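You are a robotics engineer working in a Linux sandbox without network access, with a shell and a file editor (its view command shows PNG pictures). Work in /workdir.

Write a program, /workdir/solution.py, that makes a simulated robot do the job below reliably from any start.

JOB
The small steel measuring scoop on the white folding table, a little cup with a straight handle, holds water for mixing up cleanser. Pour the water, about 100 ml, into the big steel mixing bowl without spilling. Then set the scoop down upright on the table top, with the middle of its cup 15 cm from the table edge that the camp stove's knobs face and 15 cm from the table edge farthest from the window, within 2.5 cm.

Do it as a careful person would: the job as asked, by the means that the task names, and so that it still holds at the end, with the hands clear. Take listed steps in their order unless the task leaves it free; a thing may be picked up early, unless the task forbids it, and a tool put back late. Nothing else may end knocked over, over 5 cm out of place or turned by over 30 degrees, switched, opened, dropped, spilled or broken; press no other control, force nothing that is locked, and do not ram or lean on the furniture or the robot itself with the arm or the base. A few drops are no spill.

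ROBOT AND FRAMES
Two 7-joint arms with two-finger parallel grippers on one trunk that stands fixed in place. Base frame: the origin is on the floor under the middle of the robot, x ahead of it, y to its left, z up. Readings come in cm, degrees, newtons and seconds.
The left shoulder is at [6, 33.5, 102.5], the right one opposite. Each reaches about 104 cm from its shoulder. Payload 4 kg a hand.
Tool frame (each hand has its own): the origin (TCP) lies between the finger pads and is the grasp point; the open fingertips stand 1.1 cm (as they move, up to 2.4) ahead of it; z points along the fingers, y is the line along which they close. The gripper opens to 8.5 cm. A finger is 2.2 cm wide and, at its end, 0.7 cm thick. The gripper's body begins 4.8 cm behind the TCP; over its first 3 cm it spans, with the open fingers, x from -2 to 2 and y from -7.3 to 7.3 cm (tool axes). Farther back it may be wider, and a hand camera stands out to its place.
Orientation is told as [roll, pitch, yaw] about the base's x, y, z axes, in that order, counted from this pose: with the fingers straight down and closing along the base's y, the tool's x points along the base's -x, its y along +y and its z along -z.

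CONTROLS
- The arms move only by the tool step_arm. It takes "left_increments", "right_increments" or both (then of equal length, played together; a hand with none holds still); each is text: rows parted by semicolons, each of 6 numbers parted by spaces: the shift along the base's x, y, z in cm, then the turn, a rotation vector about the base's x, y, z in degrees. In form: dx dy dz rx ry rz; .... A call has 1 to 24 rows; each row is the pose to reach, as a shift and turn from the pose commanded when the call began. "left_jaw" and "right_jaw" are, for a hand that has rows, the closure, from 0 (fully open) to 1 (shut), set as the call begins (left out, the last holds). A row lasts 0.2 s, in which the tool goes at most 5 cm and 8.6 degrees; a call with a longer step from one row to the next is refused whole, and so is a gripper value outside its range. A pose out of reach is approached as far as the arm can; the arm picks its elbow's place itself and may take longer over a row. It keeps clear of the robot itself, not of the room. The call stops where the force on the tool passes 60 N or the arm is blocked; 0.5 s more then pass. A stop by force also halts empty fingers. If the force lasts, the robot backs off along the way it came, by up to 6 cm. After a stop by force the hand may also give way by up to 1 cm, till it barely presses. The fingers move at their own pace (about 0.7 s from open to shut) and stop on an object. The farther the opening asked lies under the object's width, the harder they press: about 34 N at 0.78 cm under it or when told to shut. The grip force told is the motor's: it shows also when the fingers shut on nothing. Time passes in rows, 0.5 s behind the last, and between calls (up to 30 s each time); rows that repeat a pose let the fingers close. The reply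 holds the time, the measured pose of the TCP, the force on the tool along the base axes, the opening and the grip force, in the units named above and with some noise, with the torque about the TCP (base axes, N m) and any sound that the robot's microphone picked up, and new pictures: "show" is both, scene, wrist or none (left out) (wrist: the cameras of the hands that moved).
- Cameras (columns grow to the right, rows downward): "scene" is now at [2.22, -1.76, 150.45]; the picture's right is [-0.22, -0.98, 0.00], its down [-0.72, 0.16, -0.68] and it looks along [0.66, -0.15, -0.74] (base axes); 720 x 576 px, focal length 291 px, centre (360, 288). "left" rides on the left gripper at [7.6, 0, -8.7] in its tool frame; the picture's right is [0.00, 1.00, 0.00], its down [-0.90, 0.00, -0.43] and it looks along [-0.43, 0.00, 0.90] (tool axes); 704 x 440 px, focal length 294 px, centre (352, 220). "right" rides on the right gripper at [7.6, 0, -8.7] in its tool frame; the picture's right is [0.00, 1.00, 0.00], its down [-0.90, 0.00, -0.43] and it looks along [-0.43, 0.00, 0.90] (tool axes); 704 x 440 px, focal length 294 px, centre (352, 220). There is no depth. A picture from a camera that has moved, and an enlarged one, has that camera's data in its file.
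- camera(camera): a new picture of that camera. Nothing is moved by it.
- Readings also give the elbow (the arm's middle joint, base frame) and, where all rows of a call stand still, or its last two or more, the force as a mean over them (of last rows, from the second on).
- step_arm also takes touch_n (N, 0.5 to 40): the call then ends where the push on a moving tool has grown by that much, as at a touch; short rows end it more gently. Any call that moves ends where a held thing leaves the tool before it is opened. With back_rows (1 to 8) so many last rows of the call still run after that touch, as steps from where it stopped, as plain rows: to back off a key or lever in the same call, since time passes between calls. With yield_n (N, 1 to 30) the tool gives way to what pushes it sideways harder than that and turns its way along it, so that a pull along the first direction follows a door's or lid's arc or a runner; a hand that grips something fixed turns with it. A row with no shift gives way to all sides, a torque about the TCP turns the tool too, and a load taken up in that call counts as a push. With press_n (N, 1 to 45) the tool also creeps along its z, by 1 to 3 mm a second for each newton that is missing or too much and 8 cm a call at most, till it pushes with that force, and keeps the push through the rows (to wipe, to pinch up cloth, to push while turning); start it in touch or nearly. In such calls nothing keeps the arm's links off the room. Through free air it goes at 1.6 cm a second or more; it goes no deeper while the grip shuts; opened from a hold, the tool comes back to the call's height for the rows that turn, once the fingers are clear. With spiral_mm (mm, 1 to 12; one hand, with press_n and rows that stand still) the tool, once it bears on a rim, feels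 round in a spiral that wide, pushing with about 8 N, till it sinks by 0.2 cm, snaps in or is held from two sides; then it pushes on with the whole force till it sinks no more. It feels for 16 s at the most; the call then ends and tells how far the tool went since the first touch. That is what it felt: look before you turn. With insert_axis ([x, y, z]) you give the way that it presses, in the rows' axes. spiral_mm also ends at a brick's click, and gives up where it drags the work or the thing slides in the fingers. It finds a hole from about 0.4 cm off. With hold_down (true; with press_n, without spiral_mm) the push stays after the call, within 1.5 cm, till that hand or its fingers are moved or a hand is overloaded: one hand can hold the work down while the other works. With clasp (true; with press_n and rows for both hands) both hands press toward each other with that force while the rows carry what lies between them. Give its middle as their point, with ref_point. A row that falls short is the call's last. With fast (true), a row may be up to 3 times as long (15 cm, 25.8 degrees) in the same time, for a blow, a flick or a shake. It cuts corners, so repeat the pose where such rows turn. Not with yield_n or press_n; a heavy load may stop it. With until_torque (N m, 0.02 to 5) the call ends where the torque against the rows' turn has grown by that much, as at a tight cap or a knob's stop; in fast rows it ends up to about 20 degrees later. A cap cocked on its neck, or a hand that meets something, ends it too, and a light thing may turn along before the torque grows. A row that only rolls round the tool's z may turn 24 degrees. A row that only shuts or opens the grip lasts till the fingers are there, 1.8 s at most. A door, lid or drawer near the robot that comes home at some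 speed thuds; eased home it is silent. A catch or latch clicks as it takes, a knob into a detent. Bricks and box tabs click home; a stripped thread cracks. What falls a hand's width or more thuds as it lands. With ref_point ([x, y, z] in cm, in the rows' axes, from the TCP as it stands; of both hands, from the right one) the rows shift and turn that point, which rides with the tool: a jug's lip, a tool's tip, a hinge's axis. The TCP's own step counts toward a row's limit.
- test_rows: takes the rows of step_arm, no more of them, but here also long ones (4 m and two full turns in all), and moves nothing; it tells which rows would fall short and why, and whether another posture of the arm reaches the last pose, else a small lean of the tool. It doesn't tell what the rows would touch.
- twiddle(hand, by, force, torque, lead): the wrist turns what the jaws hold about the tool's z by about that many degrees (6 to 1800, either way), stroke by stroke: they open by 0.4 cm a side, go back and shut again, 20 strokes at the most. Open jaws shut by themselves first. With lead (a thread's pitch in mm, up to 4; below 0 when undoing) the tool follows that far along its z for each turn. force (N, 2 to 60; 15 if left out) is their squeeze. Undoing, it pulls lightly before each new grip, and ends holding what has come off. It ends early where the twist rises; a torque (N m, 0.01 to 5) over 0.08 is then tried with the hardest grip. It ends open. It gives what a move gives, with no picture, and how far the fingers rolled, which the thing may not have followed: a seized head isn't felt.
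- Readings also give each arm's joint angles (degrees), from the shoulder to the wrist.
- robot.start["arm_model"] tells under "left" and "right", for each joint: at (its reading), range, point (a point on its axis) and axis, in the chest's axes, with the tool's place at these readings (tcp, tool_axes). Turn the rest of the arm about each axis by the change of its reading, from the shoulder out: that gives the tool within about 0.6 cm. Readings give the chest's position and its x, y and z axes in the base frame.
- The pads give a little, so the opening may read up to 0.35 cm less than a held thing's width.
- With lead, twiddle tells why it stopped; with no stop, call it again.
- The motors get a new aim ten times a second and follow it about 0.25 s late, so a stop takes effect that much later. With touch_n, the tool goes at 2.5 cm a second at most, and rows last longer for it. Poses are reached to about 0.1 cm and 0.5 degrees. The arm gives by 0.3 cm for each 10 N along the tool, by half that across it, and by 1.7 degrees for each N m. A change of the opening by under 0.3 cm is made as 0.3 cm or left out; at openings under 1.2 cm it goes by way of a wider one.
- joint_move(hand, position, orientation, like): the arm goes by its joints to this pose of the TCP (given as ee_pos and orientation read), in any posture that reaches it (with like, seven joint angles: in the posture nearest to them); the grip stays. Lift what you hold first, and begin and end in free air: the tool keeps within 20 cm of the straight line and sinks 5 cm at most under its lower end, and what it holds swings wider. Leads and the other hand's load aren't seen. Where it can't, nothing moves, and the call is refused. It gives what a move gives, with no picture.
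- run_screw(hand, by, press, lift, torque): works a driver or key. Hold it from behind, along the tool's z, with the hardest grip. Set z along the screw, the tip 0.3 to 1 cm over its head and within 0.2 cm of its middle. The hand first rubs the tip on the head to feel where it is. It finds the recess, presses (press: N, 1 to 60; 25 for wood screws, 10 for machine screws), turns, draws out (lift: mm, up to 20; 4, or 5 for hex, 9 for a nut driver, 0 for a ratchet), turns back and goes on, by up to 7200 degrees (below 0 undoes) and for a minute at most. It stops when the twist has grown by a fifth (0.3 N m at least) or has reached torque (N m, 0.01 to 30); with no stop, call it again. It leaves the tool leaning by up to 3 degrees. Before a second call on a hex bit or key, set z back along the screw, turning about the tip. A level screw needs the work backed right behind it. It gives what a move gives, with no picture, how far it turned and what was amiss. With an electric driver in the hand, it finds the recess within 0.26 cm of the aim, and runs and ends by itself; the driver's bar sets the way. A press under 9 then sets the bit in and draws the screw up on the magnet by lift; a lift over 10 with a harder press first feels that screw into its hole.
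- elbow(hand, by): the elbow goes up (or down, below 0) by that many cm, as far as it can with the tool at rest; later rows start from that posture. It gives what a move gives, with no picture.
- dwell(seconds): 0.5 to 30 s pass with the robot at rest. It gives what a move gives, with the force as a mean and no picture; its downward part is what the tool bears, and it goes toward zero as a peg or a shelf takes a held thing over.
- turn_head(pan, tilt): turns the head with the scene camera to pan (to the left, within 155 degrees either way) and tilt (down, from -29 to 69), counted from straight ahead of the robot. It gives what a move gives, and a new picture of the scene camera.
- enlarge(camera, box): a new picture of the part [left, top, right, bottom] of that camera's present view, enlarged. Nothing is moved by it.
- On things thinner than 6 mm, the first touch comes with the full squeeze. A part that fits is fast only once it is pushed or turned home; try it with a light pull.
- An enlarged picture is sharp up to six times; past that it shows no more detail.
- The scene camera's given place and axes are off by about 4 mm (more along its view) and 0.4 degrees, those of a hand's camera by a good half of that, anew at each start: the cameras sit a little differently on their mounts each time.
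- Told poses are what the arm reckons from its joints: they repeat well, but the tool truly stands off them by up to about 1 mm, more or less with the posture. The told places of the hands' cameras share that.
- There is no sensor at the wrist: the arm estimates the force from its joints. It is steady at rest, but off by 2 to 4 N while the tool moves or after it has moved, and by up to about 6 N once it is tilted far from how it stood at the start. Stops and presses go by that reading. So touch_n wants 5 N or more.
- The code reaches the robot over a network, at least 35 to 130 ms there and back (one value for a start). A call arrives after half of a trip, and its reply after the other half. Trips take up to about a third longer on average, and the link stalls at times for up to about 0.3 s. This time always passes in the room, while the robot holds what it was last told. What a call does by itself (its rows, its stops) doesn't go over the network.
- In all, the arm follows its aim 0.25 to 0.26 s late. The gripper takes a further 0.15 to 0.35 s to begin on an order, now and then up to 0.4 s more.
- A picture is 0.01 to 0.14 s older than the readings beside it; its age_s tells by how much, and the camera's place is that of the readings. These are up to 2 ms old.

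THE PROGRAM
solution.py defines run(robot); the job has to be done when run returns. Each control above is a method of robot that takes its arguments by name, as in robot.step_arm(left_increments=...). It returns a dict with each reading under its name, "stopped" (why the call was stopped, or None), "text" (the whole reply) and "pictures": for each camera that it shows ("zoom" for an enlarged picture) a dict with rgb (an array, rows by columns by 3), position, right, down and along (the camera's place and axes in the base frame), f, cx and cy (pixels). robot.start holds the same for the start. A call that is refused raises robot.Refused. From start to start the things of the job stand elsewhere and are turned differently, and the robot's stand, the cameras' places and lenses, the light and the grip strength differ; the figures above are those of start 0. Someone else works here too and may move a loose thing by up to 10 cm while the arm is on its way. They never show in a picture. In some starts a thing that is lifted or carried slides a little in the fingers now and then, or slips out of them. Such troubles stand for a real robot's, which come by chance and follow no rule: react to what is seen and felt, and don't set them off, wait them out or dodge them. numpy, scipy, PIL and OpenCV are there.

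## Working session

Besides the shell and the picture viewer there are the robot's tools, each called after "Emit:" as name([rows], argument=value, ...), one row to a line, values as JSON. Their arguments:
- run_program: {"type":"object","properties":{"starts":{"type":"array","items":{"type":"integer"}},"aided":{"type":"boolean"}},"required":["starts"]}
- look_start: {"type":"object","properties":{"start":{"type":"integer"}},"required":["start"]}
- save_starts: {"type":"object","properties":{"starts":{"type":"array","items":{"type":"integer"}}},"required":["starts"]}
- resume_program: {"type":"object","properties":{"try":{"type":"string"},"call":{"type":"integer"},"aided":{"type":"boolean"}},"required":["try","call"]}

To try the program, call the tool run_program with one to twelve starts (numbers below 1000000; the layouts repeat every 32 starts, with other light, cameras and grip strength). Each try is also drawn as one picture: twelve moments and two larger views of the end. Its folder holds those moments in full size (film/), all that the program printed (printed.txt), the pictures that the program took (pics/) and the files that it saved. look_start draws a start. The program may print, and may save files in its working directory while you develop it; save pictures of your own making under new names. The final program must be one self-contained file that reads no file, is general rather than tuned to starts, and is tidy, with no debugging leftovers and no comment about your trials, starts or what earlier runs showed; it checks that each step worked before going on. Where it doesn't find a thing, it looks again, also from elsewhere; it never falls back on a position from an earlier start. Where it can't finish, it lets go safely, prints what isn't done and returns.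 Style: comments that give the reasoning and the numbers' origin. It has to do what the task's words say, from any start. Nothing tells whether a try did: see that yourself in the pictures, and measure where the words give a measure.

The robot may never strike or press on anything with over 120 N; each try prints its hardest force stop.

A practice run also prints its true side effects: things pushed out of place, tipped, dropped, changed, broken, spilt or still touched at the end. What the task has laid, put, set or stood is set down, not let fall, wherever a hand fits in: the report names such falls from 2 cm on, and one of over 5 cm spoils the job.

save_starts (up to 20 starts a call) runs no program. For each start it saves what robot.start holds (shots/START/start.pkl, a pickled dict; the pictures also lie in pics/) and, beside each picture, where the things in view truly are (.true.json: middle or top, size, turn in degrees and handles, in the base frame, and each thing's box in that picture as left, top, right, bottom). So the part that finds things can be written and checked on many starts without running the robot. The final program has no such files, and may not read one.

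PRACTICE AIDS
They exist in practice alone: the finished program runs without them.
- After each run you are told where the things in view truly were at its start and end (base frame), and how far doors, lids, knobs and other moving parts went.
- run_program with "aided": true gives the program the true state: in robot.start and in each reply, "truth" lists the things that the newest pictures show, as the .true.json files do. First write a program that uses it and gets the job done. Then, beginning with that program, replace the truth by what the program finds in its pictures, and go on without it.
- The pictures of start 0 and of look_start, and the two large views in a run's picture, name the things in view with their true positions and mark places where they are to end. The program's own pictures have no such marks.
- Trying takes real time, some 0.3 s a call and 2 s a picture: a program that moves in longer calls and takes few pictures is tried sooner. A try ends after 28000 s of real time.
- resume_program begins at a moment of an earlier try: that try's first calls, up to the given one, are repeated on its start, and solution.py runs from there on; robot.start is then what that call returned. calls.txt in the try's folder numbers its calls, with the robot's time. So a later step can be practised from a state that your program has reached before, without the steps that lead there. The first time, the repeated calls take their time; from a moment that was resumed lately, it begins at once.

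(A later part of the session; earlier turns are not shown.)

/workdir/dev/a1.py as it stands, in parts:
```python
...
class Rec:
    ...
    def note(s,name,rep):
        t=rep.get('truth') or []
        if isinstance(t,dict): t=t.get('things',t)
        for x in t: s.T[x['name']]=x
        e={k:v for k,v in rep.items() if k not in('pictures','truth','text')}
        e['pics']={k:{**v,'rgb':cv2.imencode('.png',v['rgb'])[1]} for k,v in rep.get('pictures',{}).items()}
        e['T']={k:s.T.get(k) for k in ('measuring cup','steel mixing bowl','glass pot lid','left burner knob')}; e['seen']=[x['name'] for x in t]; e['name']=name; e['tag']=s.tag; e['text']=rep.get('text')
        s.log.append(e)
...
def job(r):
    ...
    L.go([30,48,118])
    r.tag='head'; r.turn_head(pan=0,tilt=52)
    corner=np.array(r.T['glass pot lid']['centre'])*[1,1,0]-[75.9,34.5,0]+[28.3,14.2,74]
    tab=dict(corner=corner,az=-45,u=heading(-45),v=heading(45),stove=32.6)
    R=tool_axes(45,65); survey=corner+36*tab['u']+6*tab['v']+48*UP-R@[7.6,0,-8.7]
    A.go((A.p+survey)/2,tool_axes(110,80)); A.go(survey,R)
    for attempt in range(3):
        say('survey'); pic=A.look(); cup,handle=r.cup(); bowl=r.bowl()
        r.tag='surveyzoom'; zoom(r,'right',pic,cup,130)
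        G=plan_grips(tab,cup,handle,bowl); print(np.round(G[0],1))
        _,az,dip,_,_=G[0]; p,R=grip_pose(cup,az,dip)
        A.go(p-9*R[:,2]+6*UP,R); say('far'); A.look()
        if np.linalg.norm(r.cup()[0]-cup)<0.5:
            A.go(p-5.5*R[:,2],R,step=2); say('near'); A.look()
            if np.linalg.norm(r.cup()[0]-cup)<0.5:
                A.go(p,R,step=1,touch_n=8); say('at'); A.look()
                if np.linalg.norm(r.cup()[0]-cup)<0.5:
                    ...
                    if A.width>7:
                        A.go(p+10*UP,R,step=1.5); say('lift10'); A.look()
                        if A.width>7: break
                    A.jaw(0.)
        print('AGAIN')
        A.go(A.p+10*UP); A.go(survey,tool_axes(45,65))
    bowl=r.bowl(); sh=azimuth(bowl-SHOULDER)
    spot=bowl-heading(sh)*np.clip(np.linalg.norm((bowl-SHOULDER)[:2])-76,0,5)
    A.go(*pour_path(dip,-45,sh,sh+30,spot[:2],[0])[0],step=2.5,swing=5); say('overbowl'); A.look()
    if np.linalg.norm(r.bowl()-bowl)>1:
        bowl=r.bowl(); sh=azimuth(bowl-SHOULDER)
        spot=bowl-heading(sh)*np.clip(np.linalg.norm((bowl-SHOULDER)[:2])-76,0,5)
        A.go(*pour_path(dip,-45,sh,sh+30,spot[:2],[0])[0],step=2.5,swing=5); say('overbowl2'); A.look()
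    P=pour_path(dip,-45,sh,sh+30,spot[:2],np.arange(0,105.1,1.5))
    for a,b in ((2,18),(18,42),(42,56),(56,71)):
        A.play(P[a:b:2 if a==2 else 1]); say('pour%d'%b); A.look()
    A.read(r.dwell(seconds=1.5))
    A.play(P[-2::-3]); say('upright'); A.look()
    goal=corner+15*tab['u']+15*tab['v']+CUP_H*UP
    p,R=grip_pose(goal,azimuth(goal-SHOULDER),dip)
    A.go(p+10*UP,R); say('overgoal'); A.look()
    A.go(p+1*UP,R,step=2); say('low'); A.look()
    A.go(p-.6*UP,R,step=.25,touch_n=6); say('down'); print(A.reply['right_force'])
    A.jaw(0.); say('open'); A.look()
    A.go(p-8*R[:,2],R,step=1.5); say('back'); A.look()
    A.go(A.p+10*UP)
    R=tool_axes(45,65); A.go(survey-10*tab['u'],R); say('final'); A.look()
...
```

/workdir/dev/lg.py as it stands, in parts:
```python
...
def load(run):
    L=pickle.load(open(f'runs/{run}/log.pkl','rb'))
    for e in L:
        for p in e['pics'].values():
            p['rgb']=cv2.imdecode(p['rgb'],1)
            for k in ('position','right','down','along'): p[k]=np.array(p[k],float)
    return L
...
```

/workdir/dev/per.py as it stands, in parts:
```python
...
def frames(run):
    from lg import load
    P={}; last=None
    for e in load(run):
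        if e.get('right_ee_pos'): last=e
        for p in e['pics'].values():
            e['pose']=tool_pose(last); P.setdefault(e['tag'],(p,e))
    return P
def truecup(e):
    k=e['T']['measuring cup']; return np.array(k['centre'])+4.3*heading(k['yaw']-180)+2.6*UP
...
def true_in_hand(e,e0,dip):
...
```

Create /workdir/dev/final.py:
```python
"""Pour the scoop's water into the mixing bowl, then stand the scoop on its spot.

The head camera finds the table's near corner. The right hand's camera then finds the table's
edges, the stove, the bowl and the scoop, and checks every step. The scoop is taken round its cup:
its handle is thin and flat, and the water's weight on that lever would turn it in the pads.

Lengths are in cm and angles in degrees, in the base frame unless said otherwise.
"""
import itertools
from dataclasses import dataclass, replace

import cv2
import numpy as np
from scipy.spatial.transform import Rotation

UP = np.array([0.0, 0.0, 1.0])

# Measured sizes of the things. Their places all come from the pictures.
TABLE_Z = 74.0
TABLE_WIDTH = 88.0
CUP_R, CUP_FOOT_R, CUP_H = 3.93, 3.6, 5.2
HANDLE_END = 12.4                      # from the cup's axis; the handle lies level with the rim
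BOWL_R, BOWL_H = 14.3, 7.7
STOVE_H, KNOB_H, KNOB_OUT = 10.0, 7.0, 2.3
POT_SETBACK = 3.5                      # the pot and the wind shields begin this far behind the front

GOAL = 15.0                            # from both edges, as the job says
GOAL_SLACK = 1.5                       # the job's 2.5 cm less 1 cm for the camera's error

# From the robot's description.
SHOULDER = np.array([6.0, -33.5, 102.5])
HAND_CAMERA = np.array([7.6, 0.0, -8.7])
TOOL_DOWN = np.diag([-1.0, 1.0, -1.0])  # the tool's axes at roll = pitch = yaw = 0
WRIST_BACK = 31.0                      # TCP to wrist, by the arm model
EASY_REACH = 67.0                      # shoulder to wrist; the arm is straight at 73.5
ELBOW_UP = [5, 18, -20, 82, 0, 60, 20]  # a posture with every joint far from its ends
PARK = np.array([30.0, 48.0, 118.0])   # the left hand: by its shoulder, off the table and the view

# The rim's middle lies this far ahead of and above the TCP in the grip: as deep as the palm
# (4.8 cm behind the TCP) allows, so that the cup can slide by 3.5 cm before it leaves the pads.
GRIP = np.array([0.3, 0.0, 2.5])
HELD_WIDTH = (7.35, 8.1)               # the cup's 7.7 to 7.9 cm, less the pads' give
CARRY_Z = TABLE_Z + BOWL_H + CUP_H + 4  # the rim's height: the foot clears the bowl even if it slides
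FULL_TIP = 108.0                       # well past level, so that the last of the water runs out
SEEN = 0.6                             # an outline that is there scores about 0.8, clutter up to 0.5


class Trouble(Exception):
    """The job cannot go on."""


class Dropped(Exception):
    """The scoop is no longer held properly."""


# ---------------------------------------------------------------- geometry

def heading(az):
    a = np.radians(az)
    return np.stack([np.cos(a), np.sin(a), np.zeros_like(a)], -1)


def azimuth(v):
    return np.degrees(np.arctan2(v[1], v[0]))


def wrap(angle):
    return (angle + 180) % 360 - 180


def level_distance(a, b):
    return np.linalg.norm((a - b)[..., :2], axis=-1)


def turn(axis, angle):
    return Rotation.from_rotvec(np.radians(angle) * axis).as_matrix()


def turn_between(start, end):
    return Rotation.from_matrix(end @ start.T).as_rotvec(degrees=True)


def tool_axes(az, dip):
    """Fingers pointing toward `az` and `dip` below level, closing level, the camera on top."""
    c, s = np.cos(np.radians(dip)), np.sin(np.radians(dip))
    z, x = c * heading(az) - s * UP, s * heading(az) + c * UP
    return np.column_stack([x, np.cross(z, x), z])


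def lattice(*ranges):
    """All combinations of the (first, last, step) ranges."""
    axes = np.meshgrid(*[np.arange(a, b + 1e-6, step) for a, b, step in ranges], indexing="ij")
    return np.stack(axes, -1).reshape(-1, len(ranges))


def outside(*gaps):
    """Distance to a solid, given the distances beyond each of its faces; below 0 inside."""
    gaps = np.array(gaps)
    return np.where(gaps.max(0) > 0, np.linalg.norm(np.maximum(gaps, 0), axis=0), gaps.max(0))


def finger_points():
    """The open fingers in the tool frame: 4.26 cm from the middle, widening to 7.3 at the knuckles."""
    back = np.linspace(-1.1, 8.7, 21)
    outer = np.interp(back, [-1.1, 0.5, 2, 3.7, 8.7], [5, 5.3, 6, 7.3, 7])
    wide = np.interp(back, [-1.1, 2, 3.7], [1.1, 1.35, 1.95])
    return np.array([(i * w, side * y, -b) for b, o, w in zip(back, outer, wide)
                     for y in np.linspace(4.26, o, 3) for i in (-1, 0, 1) for side in (-1, 1)])


def box_points(middle, half):
    return np.array(middle) + lattice(*[(-h, h, h / 2) for h in half])


CIRCLE = heading(np.arange(0, 360, 6.0))
FINGERS = finger_points()
HAND = np.vstack([FINGERS,
                  box_points((-5.1, 0, -9.5), (1.4, 2.1, 2.3)),    # the housing under the palm
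                  box_points((8.1, 0, -9.8), (2.4, 2.1, 2.0)),     # the camera
                  box_points((5.8, 0, -16.5), (2.0, 4.7, 1.5)),    # the module behind it
                  box_points((0, 0, -18), (4.5, 4.5, 9.0))])       # the wrist


@dataclass
class Table:
    """The corner nearest the robot, and the table's axes.

    `along` runs on the edge that the knobs face, toward the window; `across` runs on the edge
    farthest from the window, toward the stove, whose front stands `stove` cm in.
    """
    corner: np.ndarray
    az: float
    stove: float = np.inf

    @property
    def along(self):
        return heading(self.az)

    @property
    def across(self):
        return heading(self.az + 90)

    def point(self, u, v, height=0.0):
        return (self.corner + np.multiply.outer(u, self.along) + np.multiply.outer(v, self.across)
                + height * UP)

    def place_of(self, point):
        return np.array([(point - self.corner) @ self.along, (point - self.corner) @ self.across])


@dataclass
class Scene:
    """The middles of the cup's and the bowl's rims, and where the scoop's handle points."""
    cup: np.ndarray
    handle: float
    bowl: np.ndarray


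@dataclass
class Hold:
    """How the scoop sits in the hand."""
    rim: np.ndarray        # the rim's middle in the tool frame
    dip: float             # the tool's dip at which the cup is level
    handle: float          # the handle's direction, counted from the tool's

    @classmethod
    def planned(cls, dip, handle):
        return cls(GRIP @ tool_axes(0, dip), dip, handle)

    def tool_pose(self, rim, az):
        """The tool's pose that has the cup level with its rim's middle at `rim`."""
        axes = tool_axes(az, self.dip)
        return rim - axes @ self.rim, axes

    def outline(self):
        """The rim, the foot and the handle's end in the tool frame."""
        points = np.vstack([CUP_R * CIRCLE, CUP_FOOT_R * CIRCLE - CUP_H * UP,
                            HANDLE_END * heading(self.handle)])
        return self.rim + points @ tool_axes(0, self.dip)


# ---------------------------------------------------------------- pictures

def project(pic, points):
    """Array coordinates (column, row) of points; pixel middles lie at whole numbers."""
    d = points - pic["position"]
    scale = pic["f"] / np.maximum(d @ pic["along"], 1e-3)
    return np.stack([pic["cx"] + scale * (d @ pic["right"]),
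                     pic["cy"] + scale * (d @ pic["down"])], -1) - 0.5


def pixels_per_cm(pic, point):
    return pic["f"] / max((point - pic["position"]) @ pic["along"], 5.0)


def lookup(image, where):
    """The image's values at a 2-D array of coordinates; NaN outside the picture."""
    where = np.clip(where, -10, 3000).astype(np.float32)
    return cv2.remap(image, where[..., 0], where[..., 1], cv2.INTER_LINEAR,
                     borderMode=cv2.BORDER_CONSTANT, borderValue=[np.nan] * 3)


def sample(pic, image, points):
    return lookup(image, project(pic, points))


def blur(image, sigma):
    return cv2.GaussianBlur(image.astype(np.float32), (0, 0), sigma)


def whiteness(pic):
    """The weakest colour channel: high on the white top, low on wood, floor, towel and stove."""
    return blur(pic["rgb"].min(2), 0.9)


def edge_field(pic, spread, faint):
    """Edge directions as doubled angles, of length near 1 wherever an edge is stronger than `faint`.

    Polished steel is darker than its surroundings in one light and brighter in the next, so only
    an edge's direction counts, not its sign; the logarithm takes the exposure out.
    """
    gy, gx = np.gradient(np.log(blur(pic["rgb"], 0.8) + 25), axis=(0, 1))
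    cos, sin, power = (blur(a.mean(2), spread)
                       for a in (gx * gx - gy * gy, 2 * gx * gy, gx * gx + gy * gy))
    return np.dstack([cos, sin]) / (power + faint ** 2)[..., None]


def outline_score(pic, field, curves, least=0.35):
    """How well edges follow each curve (N x K x 3), from -1 to 1, over the part that is in view.

    A curve of which less than the share `least` is in view loses in proportion.
    """
    scores = []
    for part in np.array_split(curves, len(curves) // 4000 + 1):
        where = project(pic, part)
        tangent = np.gradient(where, axis=1)
        way = (tangent[..., 0] + 1j * tangent[..., 1]) ** 2
        way /= abs(way) + 1e-9
        edges = lookup(field, where)
        fit = -(edges[..., 0] * way.real + edges[..., 1] * way.imag)
        scores.append(np.nansum(fit, 1) / np.maximum(np.isfinite(fit).sum(1), least * fit.shape[1]))
    return np.concatenate(scores)


def ring_scores(pic, middles, radius, step, hidden):
    """Scores of level rings about `middles`; edges are spread to bridge the `step` between them."""
    spread = 0.5 * step * pic["f"] / (pic["position"][2] - middles[0, 2])
    field = edge_field(pic, max(spread, 0.7), 0.03)
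    field[hidden] = np.nan
    return outline_score(pic, field, middles[:, None] + radius * CIRCLE)


def covered(pic, *solids):
    """Mask of the pixels that lie behind any of the solids (arrays of points)."""
    mask = np.zeros(pic["rgb"].shape[:2], np.uint8)
    for points in solids:
        ahead = points[(points - pic["position"]) @ pic["along"] > 1]
        cv2.fillConvexPoly(mask, cv2.convexHull(project(pic, ahead).astype(np.int32)), 1)
    return cv2.dilate(mask, np.ones((9, 9), np.uint8)) > 0


def robust_fit(terms, values, first, last):
    """Least squares that drops outliers as its tolerance shrinks from `first` to `last`."""
    weight = np.ones(len(values))
    for tolerance in np.geomspace(first, last, 10):
        x = np.linalg.lstsq(terms * weight[:, None], values * weight, rcond=None)[0]
        miss = terms @ x - values
        weight = 1 / np.sqrt(1 + (miss / tolerance) ** 4)
    return x, abs(miss) < 3 * last


def find_corner(pic):
    """The white top's corner that points at the robot, to about 2 cm and 3 degrees; or None."""
    image = np.log(whiteness(pic) + 15)
    span = np.arange(-45, 100.0)
    best, found = 0.45, None      # two clean edges score 0.8, the cap on each step below
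    for az in np.arange(-90, 1, 3.0):
        frame = Table(TABLE_Z * UP, az)
        top = sample(pic, image, frame.point(span[:, None], span[None, :]))
        legs = []
        for view in (top, top.T):
            # A rise to white that lasts, averaged over the 25 cm of edge after the rounded corner.
            rise = np.zeros_like(view)
            rise[:, 3:-3] = (np.minimum(view[:, 4:-2], view[:, 6:])
                             - np.maximum(view[:, 2:-4], view[:, :-6]))
            total = np.cumsum(np.clip(np.nan_to_num(rise), -0.3, 0.8), 0)
            leg = np.zeros_like(view)
            leg[:-28] = (total[28:] - total[3:-25]) / 25
            legs.append(leg)
        score = np.minimum(legs[0], legs[1].T)
        i, j = np.unravel_index(score.argmax(), score.shape)
        if score[i, j] > best:
            best, found = score[i, j], Table(frame.point(span[i], span[j]), az)
    return found


def measure_table(pic, table):
    """Fit the two edges and the stove's front, or return None.

    The camera has to be over the table: from outside, the top's white side would pass for top.
    """
    image = whiteness(pic)
    front, side = np.arange(4, 45.0), np.arange(4, 30.0)
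    on_front = np.arange(len(front) + len(side)) < len(front)
    terms = np.column_stack([~on_front, on_front, np.r_[front, -side]]).astype(float)
    for reach in (5, 2, 1):
        inward = np.arange(-reach, reach, 0.05)
        cuts = sample(pic, image, np.vstack([table.point(front[:, None], inward[None]),
                                             table.point(inward[None], side[:, None])]))
        rise = np.nan_to_num(cuts[:, 8:] - cuts[:, :-8])
        clear = rise.max(1) > 30      # grey levels: far over the grain, far under white against floor
        if clear.sum() < 20:
            return None
        (du, dv, daz), good = robust_fit(terms[clear], inward[rise.argmax(1) + 4][clear], reach, 0.1)
        table = Table(table.point(du, dv), table.az + np.degrees(daz))
    if min(good[on_front[clear]].sum(), good[~on_front[clear]].sum()) < 12:
        return None
    # The black stove ends the white strip. That it runs along this edge shows which edge is which.
    depth = np.arange(GOAL, TABLE_WIDTH / 2, 0.25)
    cuts = sample(pic, image, table.point(front[:, None], depth[None]))
    profile = np.median(np.nan_to_num(cuts, nan=255), 0)
    dark = profile < 0.45 * profile[0]
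    return replace(table, stove=depth[dark.argmax()]) if dark.any() else None


def find_bowl(pic, table, hidden):
    """The middle of the bowl's rim on the strip before the stove, or None."""
    places = lattice((5, TABLE_WIDTH - 5, 0.5), (0, table.stove - BOWL_R + 4, 0.5))
    middles = table.point(*places.T, BOWL_H)
    scores = ring_scores(pic, middles, BOWL_R, 0.5, hidden)
    return middles[scores.argmax()] if scores.max() > SEEN else None


def cup_candidates(pic, table, bowl, hidden):
    """The three likeliest places of the cup's rim on the strip before the stove."""
    places = lattice((1, TABLE_WIDTH - 1, 0.25), (1, table.stove - 2, 0.25))
    middles = table.point(*places.T, CUP_H)
    middles = middles[level_distance(middles, bowl) > BOWL_R]
    scores = ring_scores(pic, middles, CUP_R, 0.25, hidden)
    for _ in range(3):
        best = middles[scores.argmax()]
        yield best
        scores[level_distance(middles, best) < CUP_R] = -1


def find_cup(pic, near, reach, hidden):
    """The middle of the standing cup's rim within `reach` of `near`, or None.

    Only an upright cup shows a ring of this size at this height.
    """
    middles = near + lattice((-reach, reach, 0.1), (-reach, reach, 0.1), (0, 0, 1))
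    scores = ring_scores(pic, middles, CUP_R, 0.1, hidden)
    if scores.max() < SEEN:
        return None
    cup = middles[scores.argmax()]
    image, spokes = blur(pic["rgb"].mean(2), 0.7), heading(np.arange(0, 360, 3.0))
    terms = np.column_stack([spokes[:, :2], np.ones(len(spokes))])
    for band in (0.3, 0.15):
        # The sharpest step on each spoke; the radius is left free, so the rim's thickness cancels.
        out = np.linspace(-band, band, 41)
        cuts = sample(pic, image, cup + (CUP_R + out)[None, :, None] * spokes[:, None])
        step = np.nan_to_num(abs(cuts[:, 4:] - cuts[:, :-4]))
        (dx, dy, _), _ = robust_fit(terms, out[step.argmax(1) + 2], band, 0.05)
        cup = cup + [dx, dy, 0]
    return cup


def find_handle(pic, cup):
    """The direction in which both edges of a strip 1.6 to 2 cm wide run off the cup, or None."""
    field = edge_field(pic, 0.12 * pixels_per_cm(pic, cup), 0.012)
    az = np.arange(360.0)
    out, half = np.linspace(CUP_R + 0.9, HANDLE_END - 1.1, 30), np.linspace(0.8, 1.0, 30)
    spine = cup - 0.2 * UP + out[:, None] * heading(az)[:, None]
    offset = half[:, None] * heading(az + 90)[:, None]
    scores = np.minimum(*[outline_score(pic, field, spine + s * offset, 0.7) for s in (1, -1)])
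    best = sum(np.roll(scores, k) for k in range(-2, 3)).argmax()
    return az[best] if scores[best] > SEEN else None


def finger_offset(pic, tcp, axes):
    """How far along the tool's y the middle between the open fingertips seems to lie.

    The camera's given place is off by about as much as the 0.33 cm that the open fingers leave
    on each side of the cup. The fingertips mirror each other, so their mirror line shows the error.
    """
    field = edge_field(pic, 0.7, 0.04)
    middle = tcp + 0.3 * axes[:, 2]
    (column, row), scale = project(pic, middle), pixels_per_cm(pic, middle)
    out, rows = np.meshgrid(np.arange(3.8, 6.2, 0.04), row + np.arange(-2, 1.5, 0.04) * scale)
    shifts = np.arange(-0.8, 0.8, 0.01)
    match = []
    for shift in shifts:
        right, left = (lookup(field, np.dstack([column + (shift + s * out) * scale, rows]))
                       for s in (1, -1))
        match.append(np.nansum(right * left * [1, -1]))
    return shifts[np.argmax(match)]


def find_hold(pic, tcp, axes, hold):
    """The hold as the picture shows it, to about 0.5 cm and 5 degrees; or None.

    Between flat pads the cup can only slide in their plane and pivot about the closing line:
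    its rim shows the slide, and its floor's place within the rim shows the pivot.
    """
    best = np.array([hold.rim[0], hold.rim[2], hold.dip])
    for spread, ranges in ((2.5, [(-3, 2.1, 0.15), (-1.4, 3.4, 0.2), (-25, 25, 5)]),
                           (1.2, [(-0.3, 0.3, 0.05), (-0.4, 0.4, 0.1), (-5, 5, 1)])):
        field = edge_field(pic, spread, 0.02)
        tries = best + lattice(*ranges)
        x, z, dip = tries.T
        c, s, zero = np.cos(np.radians(dip)), np.sin(np.radians(dip)), np.zeros_like(dip)
        up, ahead = np.stack([c, zero, -s], -1)[:, None], np.stack([s, zero, c], -1)[:, None]
        circle = CIRCLE[:, :1] * ahead + CIRCLE[:, 1:2] * [0, 1, 0]
        middle = np.stack([x, zero + hold.rim[1], z], -1)[:, None]
        rim, floor = (outline_score(pic, field, tcp + ring @ axes.T) for ring in
                      (middle + CUP_R * circle, middle - (CUP_H - 0.15) * up + CUP_FOOT_R * circle))
        # Where the floor is too dark to tell, the pivot is taken to be as it was.
        i = (rim + floor - 0.005 * abs(dip - hold.dip)).argmax()
        best = tries[i]
    if rim[i] < 0.5:
        return None
    return Hold(np.array([best[0], hold.rim[1], best[1]]), best[2], hold.handle)


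def bowl_tint(pic, bowl, hidden):
    """How much bluer the bowl's floor is than its wall. A layer of water adds about 0.08."""
    rgb = pic["rgb"].astype(np.float32) + 5
    tint = np.log(rgb[..., 2] / rgb[..., 0])
    tint[hidden | (pic["rgb"].max(2) > 235)] = np.nan      # glare has no colour
    means = []
    for radii, depth in ((np.arange(1, 6.5, 0.2), BOWL_H - 0.4), (np.arange(12, 12.8, 0.2), 1.3)):
        values = sample(pic, tint, bowl - depth * UP + radii[:, None, None] * CIRCLE)
        means.append(np.nanmedian(values) if np.isfinite(values).any() else np.nan)
    return means[0] - means[1]


# ---------------------------------------------------------------- planning

def clearance(points, table, scene):
    """The least distance from the points to the table, stove, pot, bowl and the scoop's handle."""
    behind = (points - table.corner) @ table.across - table.stove
    height = points[..., 2] - TABLE_Z
    out, aside = ((points - scene.cup) @ heading(scene.handle + a) for a in (0, 90))
    return np.min([height + 0.5,      # the table's height is known better than the things' places
                   outside(-behind - KNOB_OUT, height - KNOB_H),
                   outside(-behind, height - STOVE_H),
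                   POT_SETBACK - behind,
                   outside(level_distance(points, scene.bowl) - BOWL_R, height - BOWL_H),
                   outside(-out, out - HANDLE_END, abs(aside) - 1, abs(height - CUP_H + 0.2) - 0.2)])


def plan_grips(table, scene):
    """Directions and holds with which the open hand can slide in along its fingers, best first."""
    plans = []
    for az, dip in itertools.product(table.az + 90 + np.arange(-80, 66, 5), range(40, 71, 5)):
        hold = Hold.planned(dip, wrap(scene.handle - az))
        tcp, axes = hold.tool_pose(scene.cup, az)
        swept = HAND - np.array([0, 1, 2, 4, 7, 11])[:, None, None] * UP
        gap = clearance(tcp + swept @ axes.T, table, scene)
        reach = np.linalg.norm(tcp + 10 * UP - WRIST_BACK * axes[:, 2] - SHOULDER)
        # Room comes first, up to 1.2 cm (twice the error of the places). Then: a dip at which the
        # camera looks straight into the cup, an easy reach, and a handle that is out of the way of
        # pouring to the right, which keeps the right arm's wrist on the side away from the stove.
        cost = (4 * max(0, 1.2 - gap) + abs(dip - 55) / 25 + max(0, reach - EASY_REACH) / 2
                + abs(wrap(az - azimuth(scene.cup - SHOULDER))) / 60
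                + (not 40 <= hold.handle % 360 <= 225) + max(0, 40 - abs(hold.handle)) / 20)
        if gap > -0.5:                # the knobs are modelled as one rail, which errs on the safe side
            plans.append((cost, az, hold))
    return [plan[1:] for plan in sorted(plans, key=lambda plan: plan[0])]


def pour_poses(hold, spot, lip_az, tips):
    """Tool poses that tip the cup by `tips` about its lip, which stays over `spot`.

    The lip lies at `lip_az` from the tool's direction, between two fingers, so the water misses
    them. Tipping alone would swing the wrist far round; a turn about the vertical makes up for
    that, so that the hand keeps pointing away from the shoulder, give or take 30 degrees.
    """
    level, hinge = tool_axes(0, hold.dip), heading(lip_az + 90)
    lip = hold.rim + CUP_R * heading(lip_az) @ level
    swing = -30 * np.sign(lip_az) - azimuth(turn(hinge, FULL_TIP) @ level[:, 2])
    points = np.vstack([HAND, hold.outline()]) - lip
    poses = []
    for tip in tips:
        axes = turn(UP, azimuth(spot - SHOULDER) + swing * tip / FULL_TIP) @ turn(hinge, tip) @ level
        # As low as it can be with everything 2 cm over the bowl's rim: a short fall splashes least.
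        height = 2 - (points @ axes[2]).min()
        poses.append((spot + height * UP - axes @ lip, axes))
    return poses


# ---------------------------------------------------------------- the arm

class Arm:
    """One arm, moved by poses of its tool in the base frame."""

    def __init__(self, robot, hand):
        self.robot, self.hand = robot, hand
        self.read(robot.start)

    def read(self, reply):
        self.tcp = np.array(reply[self.hand + "_ee_pos"], float)
        angles = reply[self.hand + "_orientation"]
        self.axes = Rotation.from_euler("xyz", angles, degrees=True).as_matrix() @ TOOL_DOWN
        self.width = reply[self.hand + "_gripper_width"]

    def rows(self, poses):
        text = "; ".join(" ".join(f"{x:.3f}" for x in (*(tcp - self.tcp), *turn_between(self.axes, axes)))
                         for tcp, axes in poses)
        return {self.hand + "_increments": text}

    def is_at(self, tcp, axes):
        return np.linalg.norm(tcp - self.tcp) < 0.8 and np.linalg.norm(turn_between(self.axes, axes)) < 3

    def reaches(self, poses):
        return "fall short" not in self.robot.test_rows(**self.rows(poses))["text"]

    def play(self, poses, **options):
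        """Go through the poses, one a row. False if the arm was stopped or fell short."""
        for first in range(0, len(poses), 24):
            part = poses[first:first + 24]
            reply = self.robot.step_arm(**self.rows(part), **options)
            self.read(reply)
            if reply["stopped"] or not self.is_at(*part[-1]):
                return False
        return True

    def go(self, tcp, axes=None, step=4.0, swing=8.0, **options):
        """Go straight, easing in and out, by at most `step` cm and `swing` degrees a row."""
        shift = tcp - self.tcp
        spin = np.zeros(3) if axes is None else turn_between(self.axes, axes)
        count = int(np.pi / 2 * max(np.linalg.norm(shift) / step, np.linalg.norm(spin) / swing)) + 2
        shares = (1 - np.cos(np.pi * np.arange(1, count + 1) / count)) / 2
        return self.play([(self.tcp + s * shift, turn(spin, s) @ self.axes) for s in shares], **options)

    def go_by_joints(self, tcp, axes, **options):
        angles = Rotation.from_matrix(axes @ TOOL_DOWN).as_euler("xyz", degrees=True)
        try:
            self.read(self.robot.joint_move(hand=self.hand, position=tcp.tolist(),
                                            orientation=angles.tolist(), **options))
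        except self.robot.Refused:
            return False
        return self.is_at(tcp, axes)

    def set_jaw(self, closure):
        self.play([(self.tcp, self.axes)] * 3, **{self.hand + "_jaw": closure})

    def look(self):
        return self.robot.camera(camera=self.hand)["pictures"][self.hand]

    def look_closer(self, pic, point, reach):
        """An enlarged picture of what lies within `reach` cm of the point."""
        size = np.array(pic["rgb"].shape[1::-1])
        half = size / 2 * min(1, 2 * reach * pixels_per_cm(pic, point) / size[1])
        middle = np.clip(project(pic, point), half, size - half)
        box = [int(x) for x in (*(middle - half), *(middle + half))]
        return self.robot.enlarge(camera=self.hand, box=box)["pictures"]["zoom"]


# ---------------------------------------------------------------- the job

class Job:
    def __init__(self, robot):
        self.robot = robot
        self.arm = Arm(robot, "right")
        self.table = self.scene = None
        self.hold = None                  # set while the fingers are shut on the scoop
        self.tipped = self.water_seen = self.placed = False

    # -- looking

    def hidden(self, pic):
        """Mask of the pixels that the fingers and the held scoop cover."""
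        if self.hold is None:
            solids = [FINGERS[FINGERS[:, 1] * side > 0] for side in (1, -1)]
        else:
            solids = [np.vstack([FINGERS, self.hold.outline()[:-1]])]
        return covered(pic, *[self.arm.tcp + solid @ self.arm.axes.T for solid in solids])

    def overlook(self, table, along):
        """The pose from which the camera looks straight down on the strip before the stove.

        From 48 cm up it sees about 110 cm along the table; 6 cm in, it is surely over the top and
        the fingers cover only floor. The camera leans 25 degrees to the fingers, hence the dip.
        """
        axes = tool_axes(table.az + 90, 65)
        return table.point(along, 6, 48) - axes @ HAND_CAMERA, axes

    def go_overlook(self, table, along):
        """Go there in the elbow-up posture, from which the grips and the pour are in reach."""
        tcp, axes = self.overlook(table, along)
        if self.arm.tcp[2] < TABLE_Z + 25:
            self.arm.go(self.arm.tcp + (TABLE_Z + 25 - self.arm.tcp[2]) * UP)
        return self.arm.go_by_joints(tcp, axes, like=ELBOW_UP) or self.arm.go(tcp, axes)

    def park_left_arm(self):
        left = Arm(self.robot, "left")
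        if not (left.go(PARK) or left.go_by_joints(PARK, TOOL_DOWN)):
            raise Trouble("the left arm could not be moved out of the way")

    def find_table(self):
        for pan, tilt in ((0, 52), (25, 52), (-25, 52), (0, 35), (0, 65)):
            rough = find_corner(self.robot.turn_head(pan=pan, tilt=tilt)["pictures"]["scene"])
            if rough is None:
                continue
            for along in (36, 20):
                self.go_overlook(rough, along)
                self.table = measure_table(self.arm.look(), rough)
                if self.table is not None:
                    return
        raise Trouble("the table's corner and the stove were not found")

    def survey(self, views=(36, 22, 50, 12)):
        """Find the bowl and the scoop, looking from one place after another along the table."""
        bowl = None
        for along in views:
            if not self.arm.is_at(*self.overlook(self.table, along)):
                self.go_overlook(self.table, along)
            pic = self.arm.look()
            hidden = self.hidden(pic)
            seen = find_bowl(pic, self.table, hidden)
            bowl = bowl if seen is None else seen
            if bowl is None:
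                continue
            for near in cup_candidates(pic, self.table, bowl, hidden):
                close = self.arm.look_closer(pic, near, HANDLE_END + 1.5)
                # From aside the cup's floor may pass for its rim, up to 3 cm off.
                cup = find_cup(close, near, 3.5, self.hidden(close))
                handle = None if cup is None else find_handle(close, cup)
                if handle is not None:
                    self.scene = Scene(cup, handle, bowl)
                    return
        raise Trouble("the bowl was not found" if bowl is None else "no upright scoop was found")

    def check_hold(self):
        """Follow the scoop's sliding in the fingers; returns the picture that showed it."""
        pic = self.arm.look()
        if not HELD_WIDTH[0] < self.arm.width < HELD_WIDTH[1]:
            raise Dropped
        self.hold = find_hold(pic, self.arm.tcp, self.arm.axes, self.hold) or self.hold
        return pic

    # -- taking the scoop

    def slide_in(self):
        """Bring the open fingers round the cup. False if things are not where the survey saw them."""
        scene = self.scene
        for az, hold in plan_grips(self.table, scene)[:25]:
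            tcp, axes = hold.tool_pose(scene.cup, az)
            above = tcp - 9 * axes[:, 2] + 6 * UP
            if self.arm.reaches([(above, axes), (tcp, axes), hold.tool_pose(at_carry(scene.cup), az)]):
                break
        else:
            raise Trouble("there is no room or reach for the hand at the scoop")
        # Someone may move things meanwhile, so look from above, and again from 5.5 cm short of the
        # grip, where the fingertips are about to pass the rim.
        cup, offset = scene.cup, 0.0
        for stop, step in ((above, 4.0), (None, 2.0)):
            if stop is None:
                stop = hold.tool_pose(cup, az)[0] - 5.5 * axes[:, 2]
            if not self.arm.go(stop, axes, step):
                return False
            pic = self.arm.look()
            hidden = self.hidden(pic)
            seen, bowl = find_cup(pic, cup, 2, hidden), find_bowl(pic, self.table, hidden)
            if seen is None or level_distance(seen, scene.cup) > 1.5:
                return False
            if bowl is not None and level_distance(bowl, scene.bowl) > 2.5:
                return False
            offset = finger_offset(pic, self.arm.tcp, self.arm.axes)
            cup = seen - offset * axes[:, 1]
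        tcp = hold.tool_pose(cup, az)[0]
        arrived = (self.arm.go(tcp - 5.5 * axes[:, 2], axes)
                   and self.arm.go(tcp, axes, step=0.8, touch_n=8))
        pic = self.arm.look()
        if not arrived or find_cup(pic, seen, 0.6, self.hidden(pic) & False) is None:
            self.back_out()
            return False
        self.hold = replace(hold, rim=hold.rim + [0, offset, 0])
        return True

    def pick_up(self):
        for _ in range(5):
            if self.slide_in():
                self.arm.set_jaw(1.0)
                self.check_hold()
                # A short lift first: if the grip is bad, the cup only sits back on the table.
                self.carry(self.rim() + 1.5 * UP, step=0.6)
                self.check_hold()
                self.carry(at_carry(self.rim()), step=1.5)
                return
            self.survey()
        raise Trouble("the fingers could not be brought round the scoop")

    # -- carrying and pouring

    def rim(self):
        return self.arm.tcp + self.arm.axes @ self.hold.rim

    def carry(self, rim, az=None, step=2.5):
        """Move the scoop, level, at 12 cm/s at most and easing in and out, so that it won't slosh."""
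        az = azimuth(self.arm.axes[:, 2]) if az is None else az
        self.ensure(self.arm.go(*self.hold.tool_pose(rim, az), step=step, swing=5))

    def ensure(self, arrived):
        if not HELD_WIDTH[0] < self.arm.width < HELD_WIDTH[1]:
            raise Dropped
        if not arrived:
            raise Trouble("the arm was stopped on its way with the scoop")

    def go_over_bowl(self):
        """Carry the scoop over the bowl, as it stands now; returns the picture taken there."""
        rise = 0
        for _ in range(6):
            az = azimuth(self.scene.bowl - SHOULDER)
            # 5 cm short of the middle, the camera sees the bowl's floor beyond the scoop.
            self.carry(at_carry(self.scene.bowl) - 5 * heading(az) + rise * (UP - heading(az) / 2), az)
            pic = self.check_hold()
            bowl = find_bowl(pic, self.table, self.hidden(pic))
            if bowl is None:
                rise = min(rise + 10, 20)
                continue
            stayed = level_distance(bowl, self.scene.bowl) < 2.5
            self.scene.bowl = bowl
            if stayed and rise == 0:
                return pic
            rise = 0
        raise Trouble("the bowl was not found under the scoop")

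    def plan_pour(self):
        """The spot and the lip to pour by: the bowl's middle if the arm reaches, else nearer by."""
        side = -1 if 0 <= self.hold.handle % 360 <= 225 else 1      # away from the handle
        toward_robot = -heading(azimuth(self.scene.bowl - SHOULDER))
        for short, lip_az in itertools.product((1.5, 3.5, 5.5), (45 * side, 58 * side)):
            spot = self.scene.bowl + short * toward_robot      # the bowl's floor is 9 cm in radius
            if self.arm.reaches(pour_poses(self.hold, spot, lip_az, np.linspace(0, FULL_TIP, 19))):
                return spot, lip_az
        raise Trouble("the arm cannot tip the scoop over the bowl")

    def pour(self):
        pic = self.go_over_bowl()
        dry = bowl_tint(pic, self.scene.bowl, self.hidden(pic))
        over_bowl = self.arm.tcp, self.arm.axes
        spot, lip_az = self.plan_pour()
        # The half-filled cup holds its water up to about 35 degrees; from 20 on, tip at 7.5 degrees
        # a second, for a thin stream.
        tips = np.r_[np.arange(0, 20, 3.0), np.arange(20, FULL_TIP + 1, 1.5)]
        poses = pour_poses(self.hold, spot, lip_az, tips)
        self.ensure(self.arm.go(*poses[0], step=1.5, swing=4))
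        finished = self.arm.play(poses[1:])
        self.arm.read(self.robot.dwell(seconds=1.5))
        self.check_hold()
        mouth = self.arm.axes @ tool_axes(0, self.hold.dip)[2]
        self.tipped = mouth[2] < 0
        # Come back the same way from wherever the arm got to, and only then judge the pour.
        reached = np.argmin([np.linalg.norm(turn_between(self.arm.axes, axes)) for _, axes in poses])
        self.arm.go(*poses[reached])
        self.ensure(self.arm.play(poses[reached::-2]) and self.arm.go(*over_bowl, step=1.5))
        pic = self.check_hold()
        self.water_seen |= bowl_tint(pic, self.scene.bowl, self.hidden(pic)) - dry > 0.035
        return finished

    # -- putting it down

    def back_out(self):
        """Draw the open fingers back along their length, the way that passes the handle."""
        self.arm.go(self.arm.tcp - 9 * self.arm.axes[:, 2], step=1.5)

    def lower_and_release(self):
        """Lower the level scoop till the table bears it, then let go."""
        for _ in range(3):
            # The hold is known to about 0.5 cm, so aim under the table and stop at the touch.
            # The force reading wavers in motion: a stop while still high is no touch.
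            drop = self.rim()[2] - TABLE_Z - CUP_H
            self.arm.go(self.arm.tcp - (drop + 1.0) * UP, step=0.3, touch_n=6)
            if self.rim()[2] - TABLE_Z - CUP_H < 0.9:
                break
        self.arm.set_jaw(0.0)
        self.hold = None
        self.back_out()

    def set_down(self):
        goal = self.table.point(GOAL, GOAL, CUP_H)
        az = azimuth(goal - SHOULDER)
        self.carry(at_carry(goal), az, step=3.5)
        for height in (4.0, 1.5):
            self.check_hold()
            self.carry(goal + height * UP, az, step=2.0)
        self.lower_and_release()

    def let_go(self):
        """Leave the hand open and clear, whatever is still in it."""
        if self.hold is None:
            return
        if self.arm.width > 0.5:
            self.lower_and_release()
        else:
            # Shut on nothing, the fingertips may be inside the cup: lift them out before opening.
            self.hold = None
            self.arm.go(self.arm.tcp + 6 * UP, step=1.5)
            self.arm.set_jaw(0.0)

    # -- the whole

    def work(self):
        self.park_left_arm()
        self.find_table()
        self.survey()
        for _ in range(5):
            try:
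                self.pick_up()
                for _ in range(2):
                    if not self.tipped:
                        self.pour()
                self.set_down()
            except Dropped:
                self.let_go()
            self.survey(views=(30, 18, 45))
            place = self.table.place_of(self.scene.cup)
            self.placed = np.linalg.norm(place - GOAL) < GOAL_SLACK
            if self.tipped and self.placed:
                print(f"The scoop stands {place[1]:.1f} cm from the knobs' edge "
                      f"and {place[0]:.1f} cm from the edge farthest from the window.")
                return
        raise Trouble("five rounds were not enough")

    def give_up(self):
        """Stand the scoop on the table if it is still held, and lift the hand clear."""
        try:
            if self.hold is not None:
                self.carry(at_carry(self.rim()), step=1.5)
                self.set_down()
        except (Trouble, Dropped):
            self.let_go()
        if self.table is not None:
            self.go_overlook(self.table, 30)

    def report(self):
        if not self.tipped:
            print("Not done: the scoop has not been emptied into the bowl.")
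        elif not self.water_seen:
            print("The scoop was emptied over the bowl, but the water could not be seen in it.")
        else:
            print("The water is in the bowl.")
        if not self.placed:
            print("Not done: the scoop was not seen standing on its spot.")


def at_carry(point):
    return np.array([point[0], point[1], CARRY_Z])


def run(robot):
    job = Job(robot)
    try:
        job.work()
    except (Trouble, robot.Refused) as why:
        print("Stopped:", why)
        job.give_up()
    job.report()
```

```text
New file created successfully at /workdir/dev/final.py
```

```bash
cd /workdir && cat > dev/wrap.py <<'EOF'

# ---- dev only
import pickle, inspect
class Rec:
    def __init__(s,robot):
        s.r=robot; s.start=robot.start; s.Refused=robot.Refused; s.log=[]; s.T={}; s.note('start',robot.start,{})
    def note(s,name,rep,kw):
        t=rep.get('truth') or []
        if isinstance(t,dict): t=t.get('things',t)
        for x in t: s.T[x['name']]=x
        e={k:v for k,v in rep.items() if k not in('pictures','truth','text')}
        e['pics']={k:{**v,'rgb':cv2.imencode('.png',v['rgb'])[1]} for k,v in rep.get('pictures',{}).items()}
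        e['T']={k:s.T.get(k) for k in ('measuring cup','steel mixing bowl','glass pot lid','left burner knob')}; e['seen']=[x['name'] for x in t]; e['name']=name; e['text']=rep.get('text')
        fr=[f for f in inspect.stack(0) if isinstance(f.frame.f_locals.get('self'),Job)]
        e['tag']='/'.join(f.function for f in fr[::-1] if f.function!='work'); e['kw']={k:v for k,v in kw.items() if 'incr' not in k}
        if fr:
            j=fr[0].frame.f_locals['self']; e['state']={k:(dict(vars(getattr(j,k))) if getattr(j,k) is not None else None) for k in ('table','scene','hold')}
        s.log.append(e)
    def __getattr__(s,name):
        def f(**kw):
            try: rep=getattr(s.r,name)(**kw)
            except s.Refused as why:
                s.note(name,{'stopped':'REFUSED '+str(why)},kw); raise
            s.note(name,rep,kw); return rep
        return f
_run=run
def run(robot):
    r=Rec(robot)
    try: _run(r)
    finally: pickle.dump(r.log,open('log.pkl','wb'))
EOF
cat > /tmp/t.py <<'EOF'
import sys,glob,time; sys.path.insert(0,'dev')
from per import frames,truecup,true_in_hand
from final import *
for run in sorted(glob.glob('runs/007*')):
    P=frames(run[5:]); pic,e=P['survey']; t=time.time()
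    ref=np.array(e['T']['glass pot lid']['centre'])*[1,1,0]-[75.9,34.5,0]+[28.3,14.2,74]
    tb=measure_table(pic,find_corner(P['head'][0]))
    def hid(pic,e,hold=None):
        p,R=e['pose']; S=[FINGERS[FINGERS[:,1]*s>0] for s in (1,-1)] if hold is None else [np.vstack([FINGERS,hold.outline()[:-1]])]
        return covered(pic,*[p+s@R.T for s in S])
    b=find_bowl(pic,tb,hid(pic,e)); near=next(cup_candidates(pic,tb,b,hid(pic,e)))
    z=P['surveyzoom'][0]; c=find_cup(z,near,3.5,hid(z,e)); h=find_handle(z,c)
    az,hold=plan_grips(tb,Scene(c,h,b))[0]
    print(run,np.round(tb.corner-ref,1),round(tb.az,1),tb.stove,np.round(b-e['T']['steel mixing bowl']['centre'],1)[:2],np.round(c-truecup(e),2),h,round(az),hold.dip,round(time.time()-t,1))
    o=[]
    for tag in ('far','near','at'):
        if tag in P:
            pic,e=P[tag]; k=find_cup(pic,c,2,hid(pic,e)); bb=find_bowl(pic,tb,hid(pic,e))
            o.append((tag,k is not None and np.round(k-truecup(e),2)[:2].tolist(),bb is not None and round(level_distance(bb,b),1),round(finger_offset(pic,*e['pose']),2)))
    print('  ',str(o).replace('np.float64',''))
    if 'shut' in P:
        dip=np.degrees(np.arcsin(-P['shut'][1]['pose'][1][2,2])); hold=Hold(np.array([1.3,o[1][3],-1.5]),dip,55); o=[]
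        for tag in ('shut','lift10','overbowl','pour71','upright','overgoal','low'):
            pic,e=P[tag]; hold=find_hold(pic,*e['pose'],hold); o.append(np.round(np.r_[hold.rim[[0,2]],hold.dip]-true_in_hand(e,P['shut'][1],dip),1).tolist())
            if tag in('overbowl','upright'): bb=find_bowl(pic,tb,hid(pic,e,hold)); o.append((round(level_distance(bb,b),1),round(bowl_tint(pic,bb,hid(pic,e,hold)),3)))
        print('  ',str(o).replace('np.float64','').replace('np.float32',''))
for dip,hd in ((55,55),(60,155),(75,155),(45,55)):
    H=Hold.planned(dip,hd); ps=pour_poses(H,np.array([80,-20,81.7]),-45,np.linspace(0,108,10))
    lip=H.rim+CUP_R*heading(-45)@tool_axes(0,dip)
    print(dip,hd,[round(float((p+R@lip)[2]),1) for p,R in ps],[round(float(np.linalg.norm(p-31*R[:,2]-SHOULDER))) for p,R in ps])
EOF
python3 /tmp/t.py
```

```text
runs/007_start0 [-0.6 -0.1  0. ] -44.9 33.0 [0.3 0.3] [-0.27  0.15  0.  ] 135.0 -20 65 0.7
   [('far', [0.04, 0.32], (0.5), (-0.28)), ('near', [0.05, 0.28], False, (-0.26)), ('at', [0.04, 0.29], False, (-0.37))]
   [[-0.1, -0.1, -1.0], [-0.1, -0.1, -0.6], [-0.1, 0.5, -3.7], ((0.5), (0.052)), [-0.3, 0.5, -2.9], [-0.5, 0.6, -0.6], ((0.5), (0.132)), [-0.4, 0.4, -1.6], [-0.2, 0.4, -2.8]]
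runs/007_start1 [-0.2 -0.2  0. ] -44.8 33.0 [0.2 0.3] [-0.04  0.07  0.  ] 135.0 80 55 0.6
   [('far', [0.09, 0.19], False, (0.18)), ('near', [0.09, 0.16], False, (0.17)), ('at', [0.11, 0.16], False, (0.13))]
   [[0.2, 0.3, -1.0], [0.2, 0.2, -1.3], [0.2, 0.2, -3.3], ((0.0), (0.047)), [0.0, 0.7, -4.8], [-0.0, 0.7, -3.1], ((0.0), (0.131)), [0.1, 0.6, -3.5], [0.2, 0.5, -3.0]]
runs/007_start10 [-0.1 -0.   0. ] -45.1 33.0 [0.5 0.2] [0.08 0.03 0.  ] 135.0 -20 65 0.6
   [('far', [-0.1, -0.13], (0.7), (0.14)), ('near', [-0.09, -0.13], (0.7), (0.1))]
runs/007_start14 [-0.4 -0.   0. ] -45.0 33.25 [0.2 0.2] [-0.02  0.11  0.  ] 135.0 -20 65 0.7
   [('far', [0.02, -0.03], (0.5), (0.04)), ('near', [0.04, -0.05], False, (0.05)), ('at', [-0.03, -0.03], False, (0.03))]
   [[0.1, -0.3, 0.0], [0.1, -0.2, -0.8], [0.0, -0.2, -0.4], ((0.7), (0.054)), [-0.1, 0.2, -1.3], [-0.0, 0.3, -2.4], ((1.1), (0.138)), [0.0, 0.2, -3.5], [-0.1, 0.3, -3.5]]
runs/007_start2 [-0.4  0.3  0. ] -45.1 33.25 [0.2 0.2] [-0.18  0.45  0.  ] 135.0 80 55 0.7
   [('far', [-0.21, 0.32], False, (-0.15)), ('near', [-0.21, 0.32], False, (-0.15)), ('at', [-0.26, 0.18], False, (-0.31))]
   [[0.4, -0.3, -1.0], [0.6, -0.3, -2.3], [0.3, -0.6, 1.3], ((0.7), (0.045)), [0.1, 0.0, -0.2], [0.1, -0.1, 0.9], ((1.1), (0.132)), [0.1, -0.6, 3.6], [0.1, -0.6, 4.3]]
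runs/007_start7 [0.1 0.  0. ] -45.2 33.25 [ 0.6 -0.5] [ 0.23 -0.12  0.  ] 134.0 -20 65 0.7
   [('far', [-0.01, -0.27], (1.1), (0.22)), ('near', [-0.01, -0.26], False, (0.23)), ('at', [-0.09, -0.19], False, (0.24))]
   [[0.3, -0.3, -1.0], [0.4, -0.4, 3.3], [0.5, -1.9, 6.0], ((1.0), (0.064)), [0.1, -0.1, 1.0], [0.3, -0.2, -1.4], ((0.5), (0.137)), [0.3, -0.3, -2.0], [0.4, -0.3, 0.0]]
55 55 [88.9, 88.7, 88.3, 87.7, 86.9, 86.0, 85.0, 84.5, 85.0, 87.0] [55, 59, 63, 65, 65, 64, 62, 59, 55, 52]
60 155 [88.9, 88.7, 88.3, 87.7, 86.9, 86.0, 85.0, 84.5, 85.7, 87.6] [58, 62, 65, 67, 67, 66, 63, 59, 55, 52]
75 155 [88.9, 88.7, 88.3, 87.7, 86.9, 86.0, 85.0, 86.0, 87.6, 90.1] [66, 70, 72, 73, 72, 70, 66, 61, 57, 53]
45 55 [88.9, 88.7, 88.3, 87.7, 86.9, 86.0, 85.0, 84.5, 84.0, 85.7] [51, 54, 58, 60, 61, 61, 60, 58, 55, 52]
```

```bash
cd /workdir && cat dev/final.py dev/wrap.py > solution.py && cat > dev/an.py <<'EOF'
import sys,glob,pickle,numpy as np; sys.path.insert(0,'dev')
from per import tool_pose,heading,UP,wrap
def cupc(k): return np.array(k['centre'])+4.3*heading(k['yaw']-180)
def an(run,verbose=False):
    L=pickle.load(open(run+'/log.pkl','rb')); last=None; prev={}; ev=[]; h0=None; worst=(0,0)
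    for i,e in enumerate(L):
        if e.get('right_ee_pos'): last=e
        c,b=e['T']['measuring cup'],e['T']['steel mixing bowl']; p,R=tool_pose(last)
        held=(e.get('state') or {}).get('hold') and 7<last['right_gripper_width']<8.2
        if e.get('stopped') and 'lower_and' not in e['tag']: ev.append(f"{i} {e['tag']} STOP {e['stopped'][:90]}")
        if e.get('text') and ('out of reach' in e['text'] or 'fall short' in e['text']): ev.append(f"{i} {e['tag']} "+[l for l in e['text'].split('\n') if 'short' in l][0][:130])
        if e.get('text') and 'sound' in e['text']: ev.append(f"{i} {e['tag']} "+[l for l in e['text'].split('\n') if 'sound' in l][0][:100])
        for n,k in (('cup',c),('bowl',b)):
            if k and n in prev and not(n=='cup' and held) and np.linalg.norm(np.array(k['centre'])-prev[n]['centre'])>(0.5 if n=='cup' else 0.3):
                ev.append(f"{i} {e['tag']} t{last['t']} {n} moved {prev[n]['centre']} {prev[n]['yaw']} -> {k['centre']} {k['yaw']} tcp {np.round(p)}")
            if k: prev[n]=k
        if c and held:
            ih=R.T@(np.array(c['centre'])-p)
            if h0 is None: h0=ih
            worst=max(worst,(round(float(np.linalg.norm(ih-h0)),1),c['tilt'] if 'pour' not in e['tag'] else -1))
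        else: h0=None
        if verbose:
            H=(e.get('state') or {}).get('hold')
            print(i,e['name'][:6],e['tag'],last['t'],np.round(p,1),'w',last['right_gripper_width'],c and (c['centre'],c['tilt'],c['foot_top_z'][0]),H and (np.round(H['rim'],1).tolist(),int(H['dip'])),(e.get('stopped') or '')[:30])
    s=''
    K=[e['T']['left burner knob'] for e in L if e['T']['left burner knob']]
    if K and c:
        goal=np.array(K[0]['centre'])-[68.3,19,0]+[49.5,14.2,0]; s='goal err %.1f tilt %s'%(np.linalg.norm((cupc(c)-goal)[:2]),c['tilt'])
    H=[e['state']['hold'] for e in L if (e.get('state') or {}).get('hold')]
    print(run[5:],'t',last['t'],s,'slide',worst,'grip',H and (int(H[0]['dip']),int(H[0]['handle'])),'|',open(run+'/printed.txt').read().replace('\n',' ').replace('The scoop stands','').replace("cm from the knobs' edge and",'').replace('cm from the edge farthest from the window.','')[:200])
    for x in ev: print('    ',x)
if __name__=='__main__':
    for r in sorted(glob.glob('runs/'+sys.argv[1]+'*')): an(r,len(sys.argv)>2)
EOF
echo ok
```

```text
ok
```

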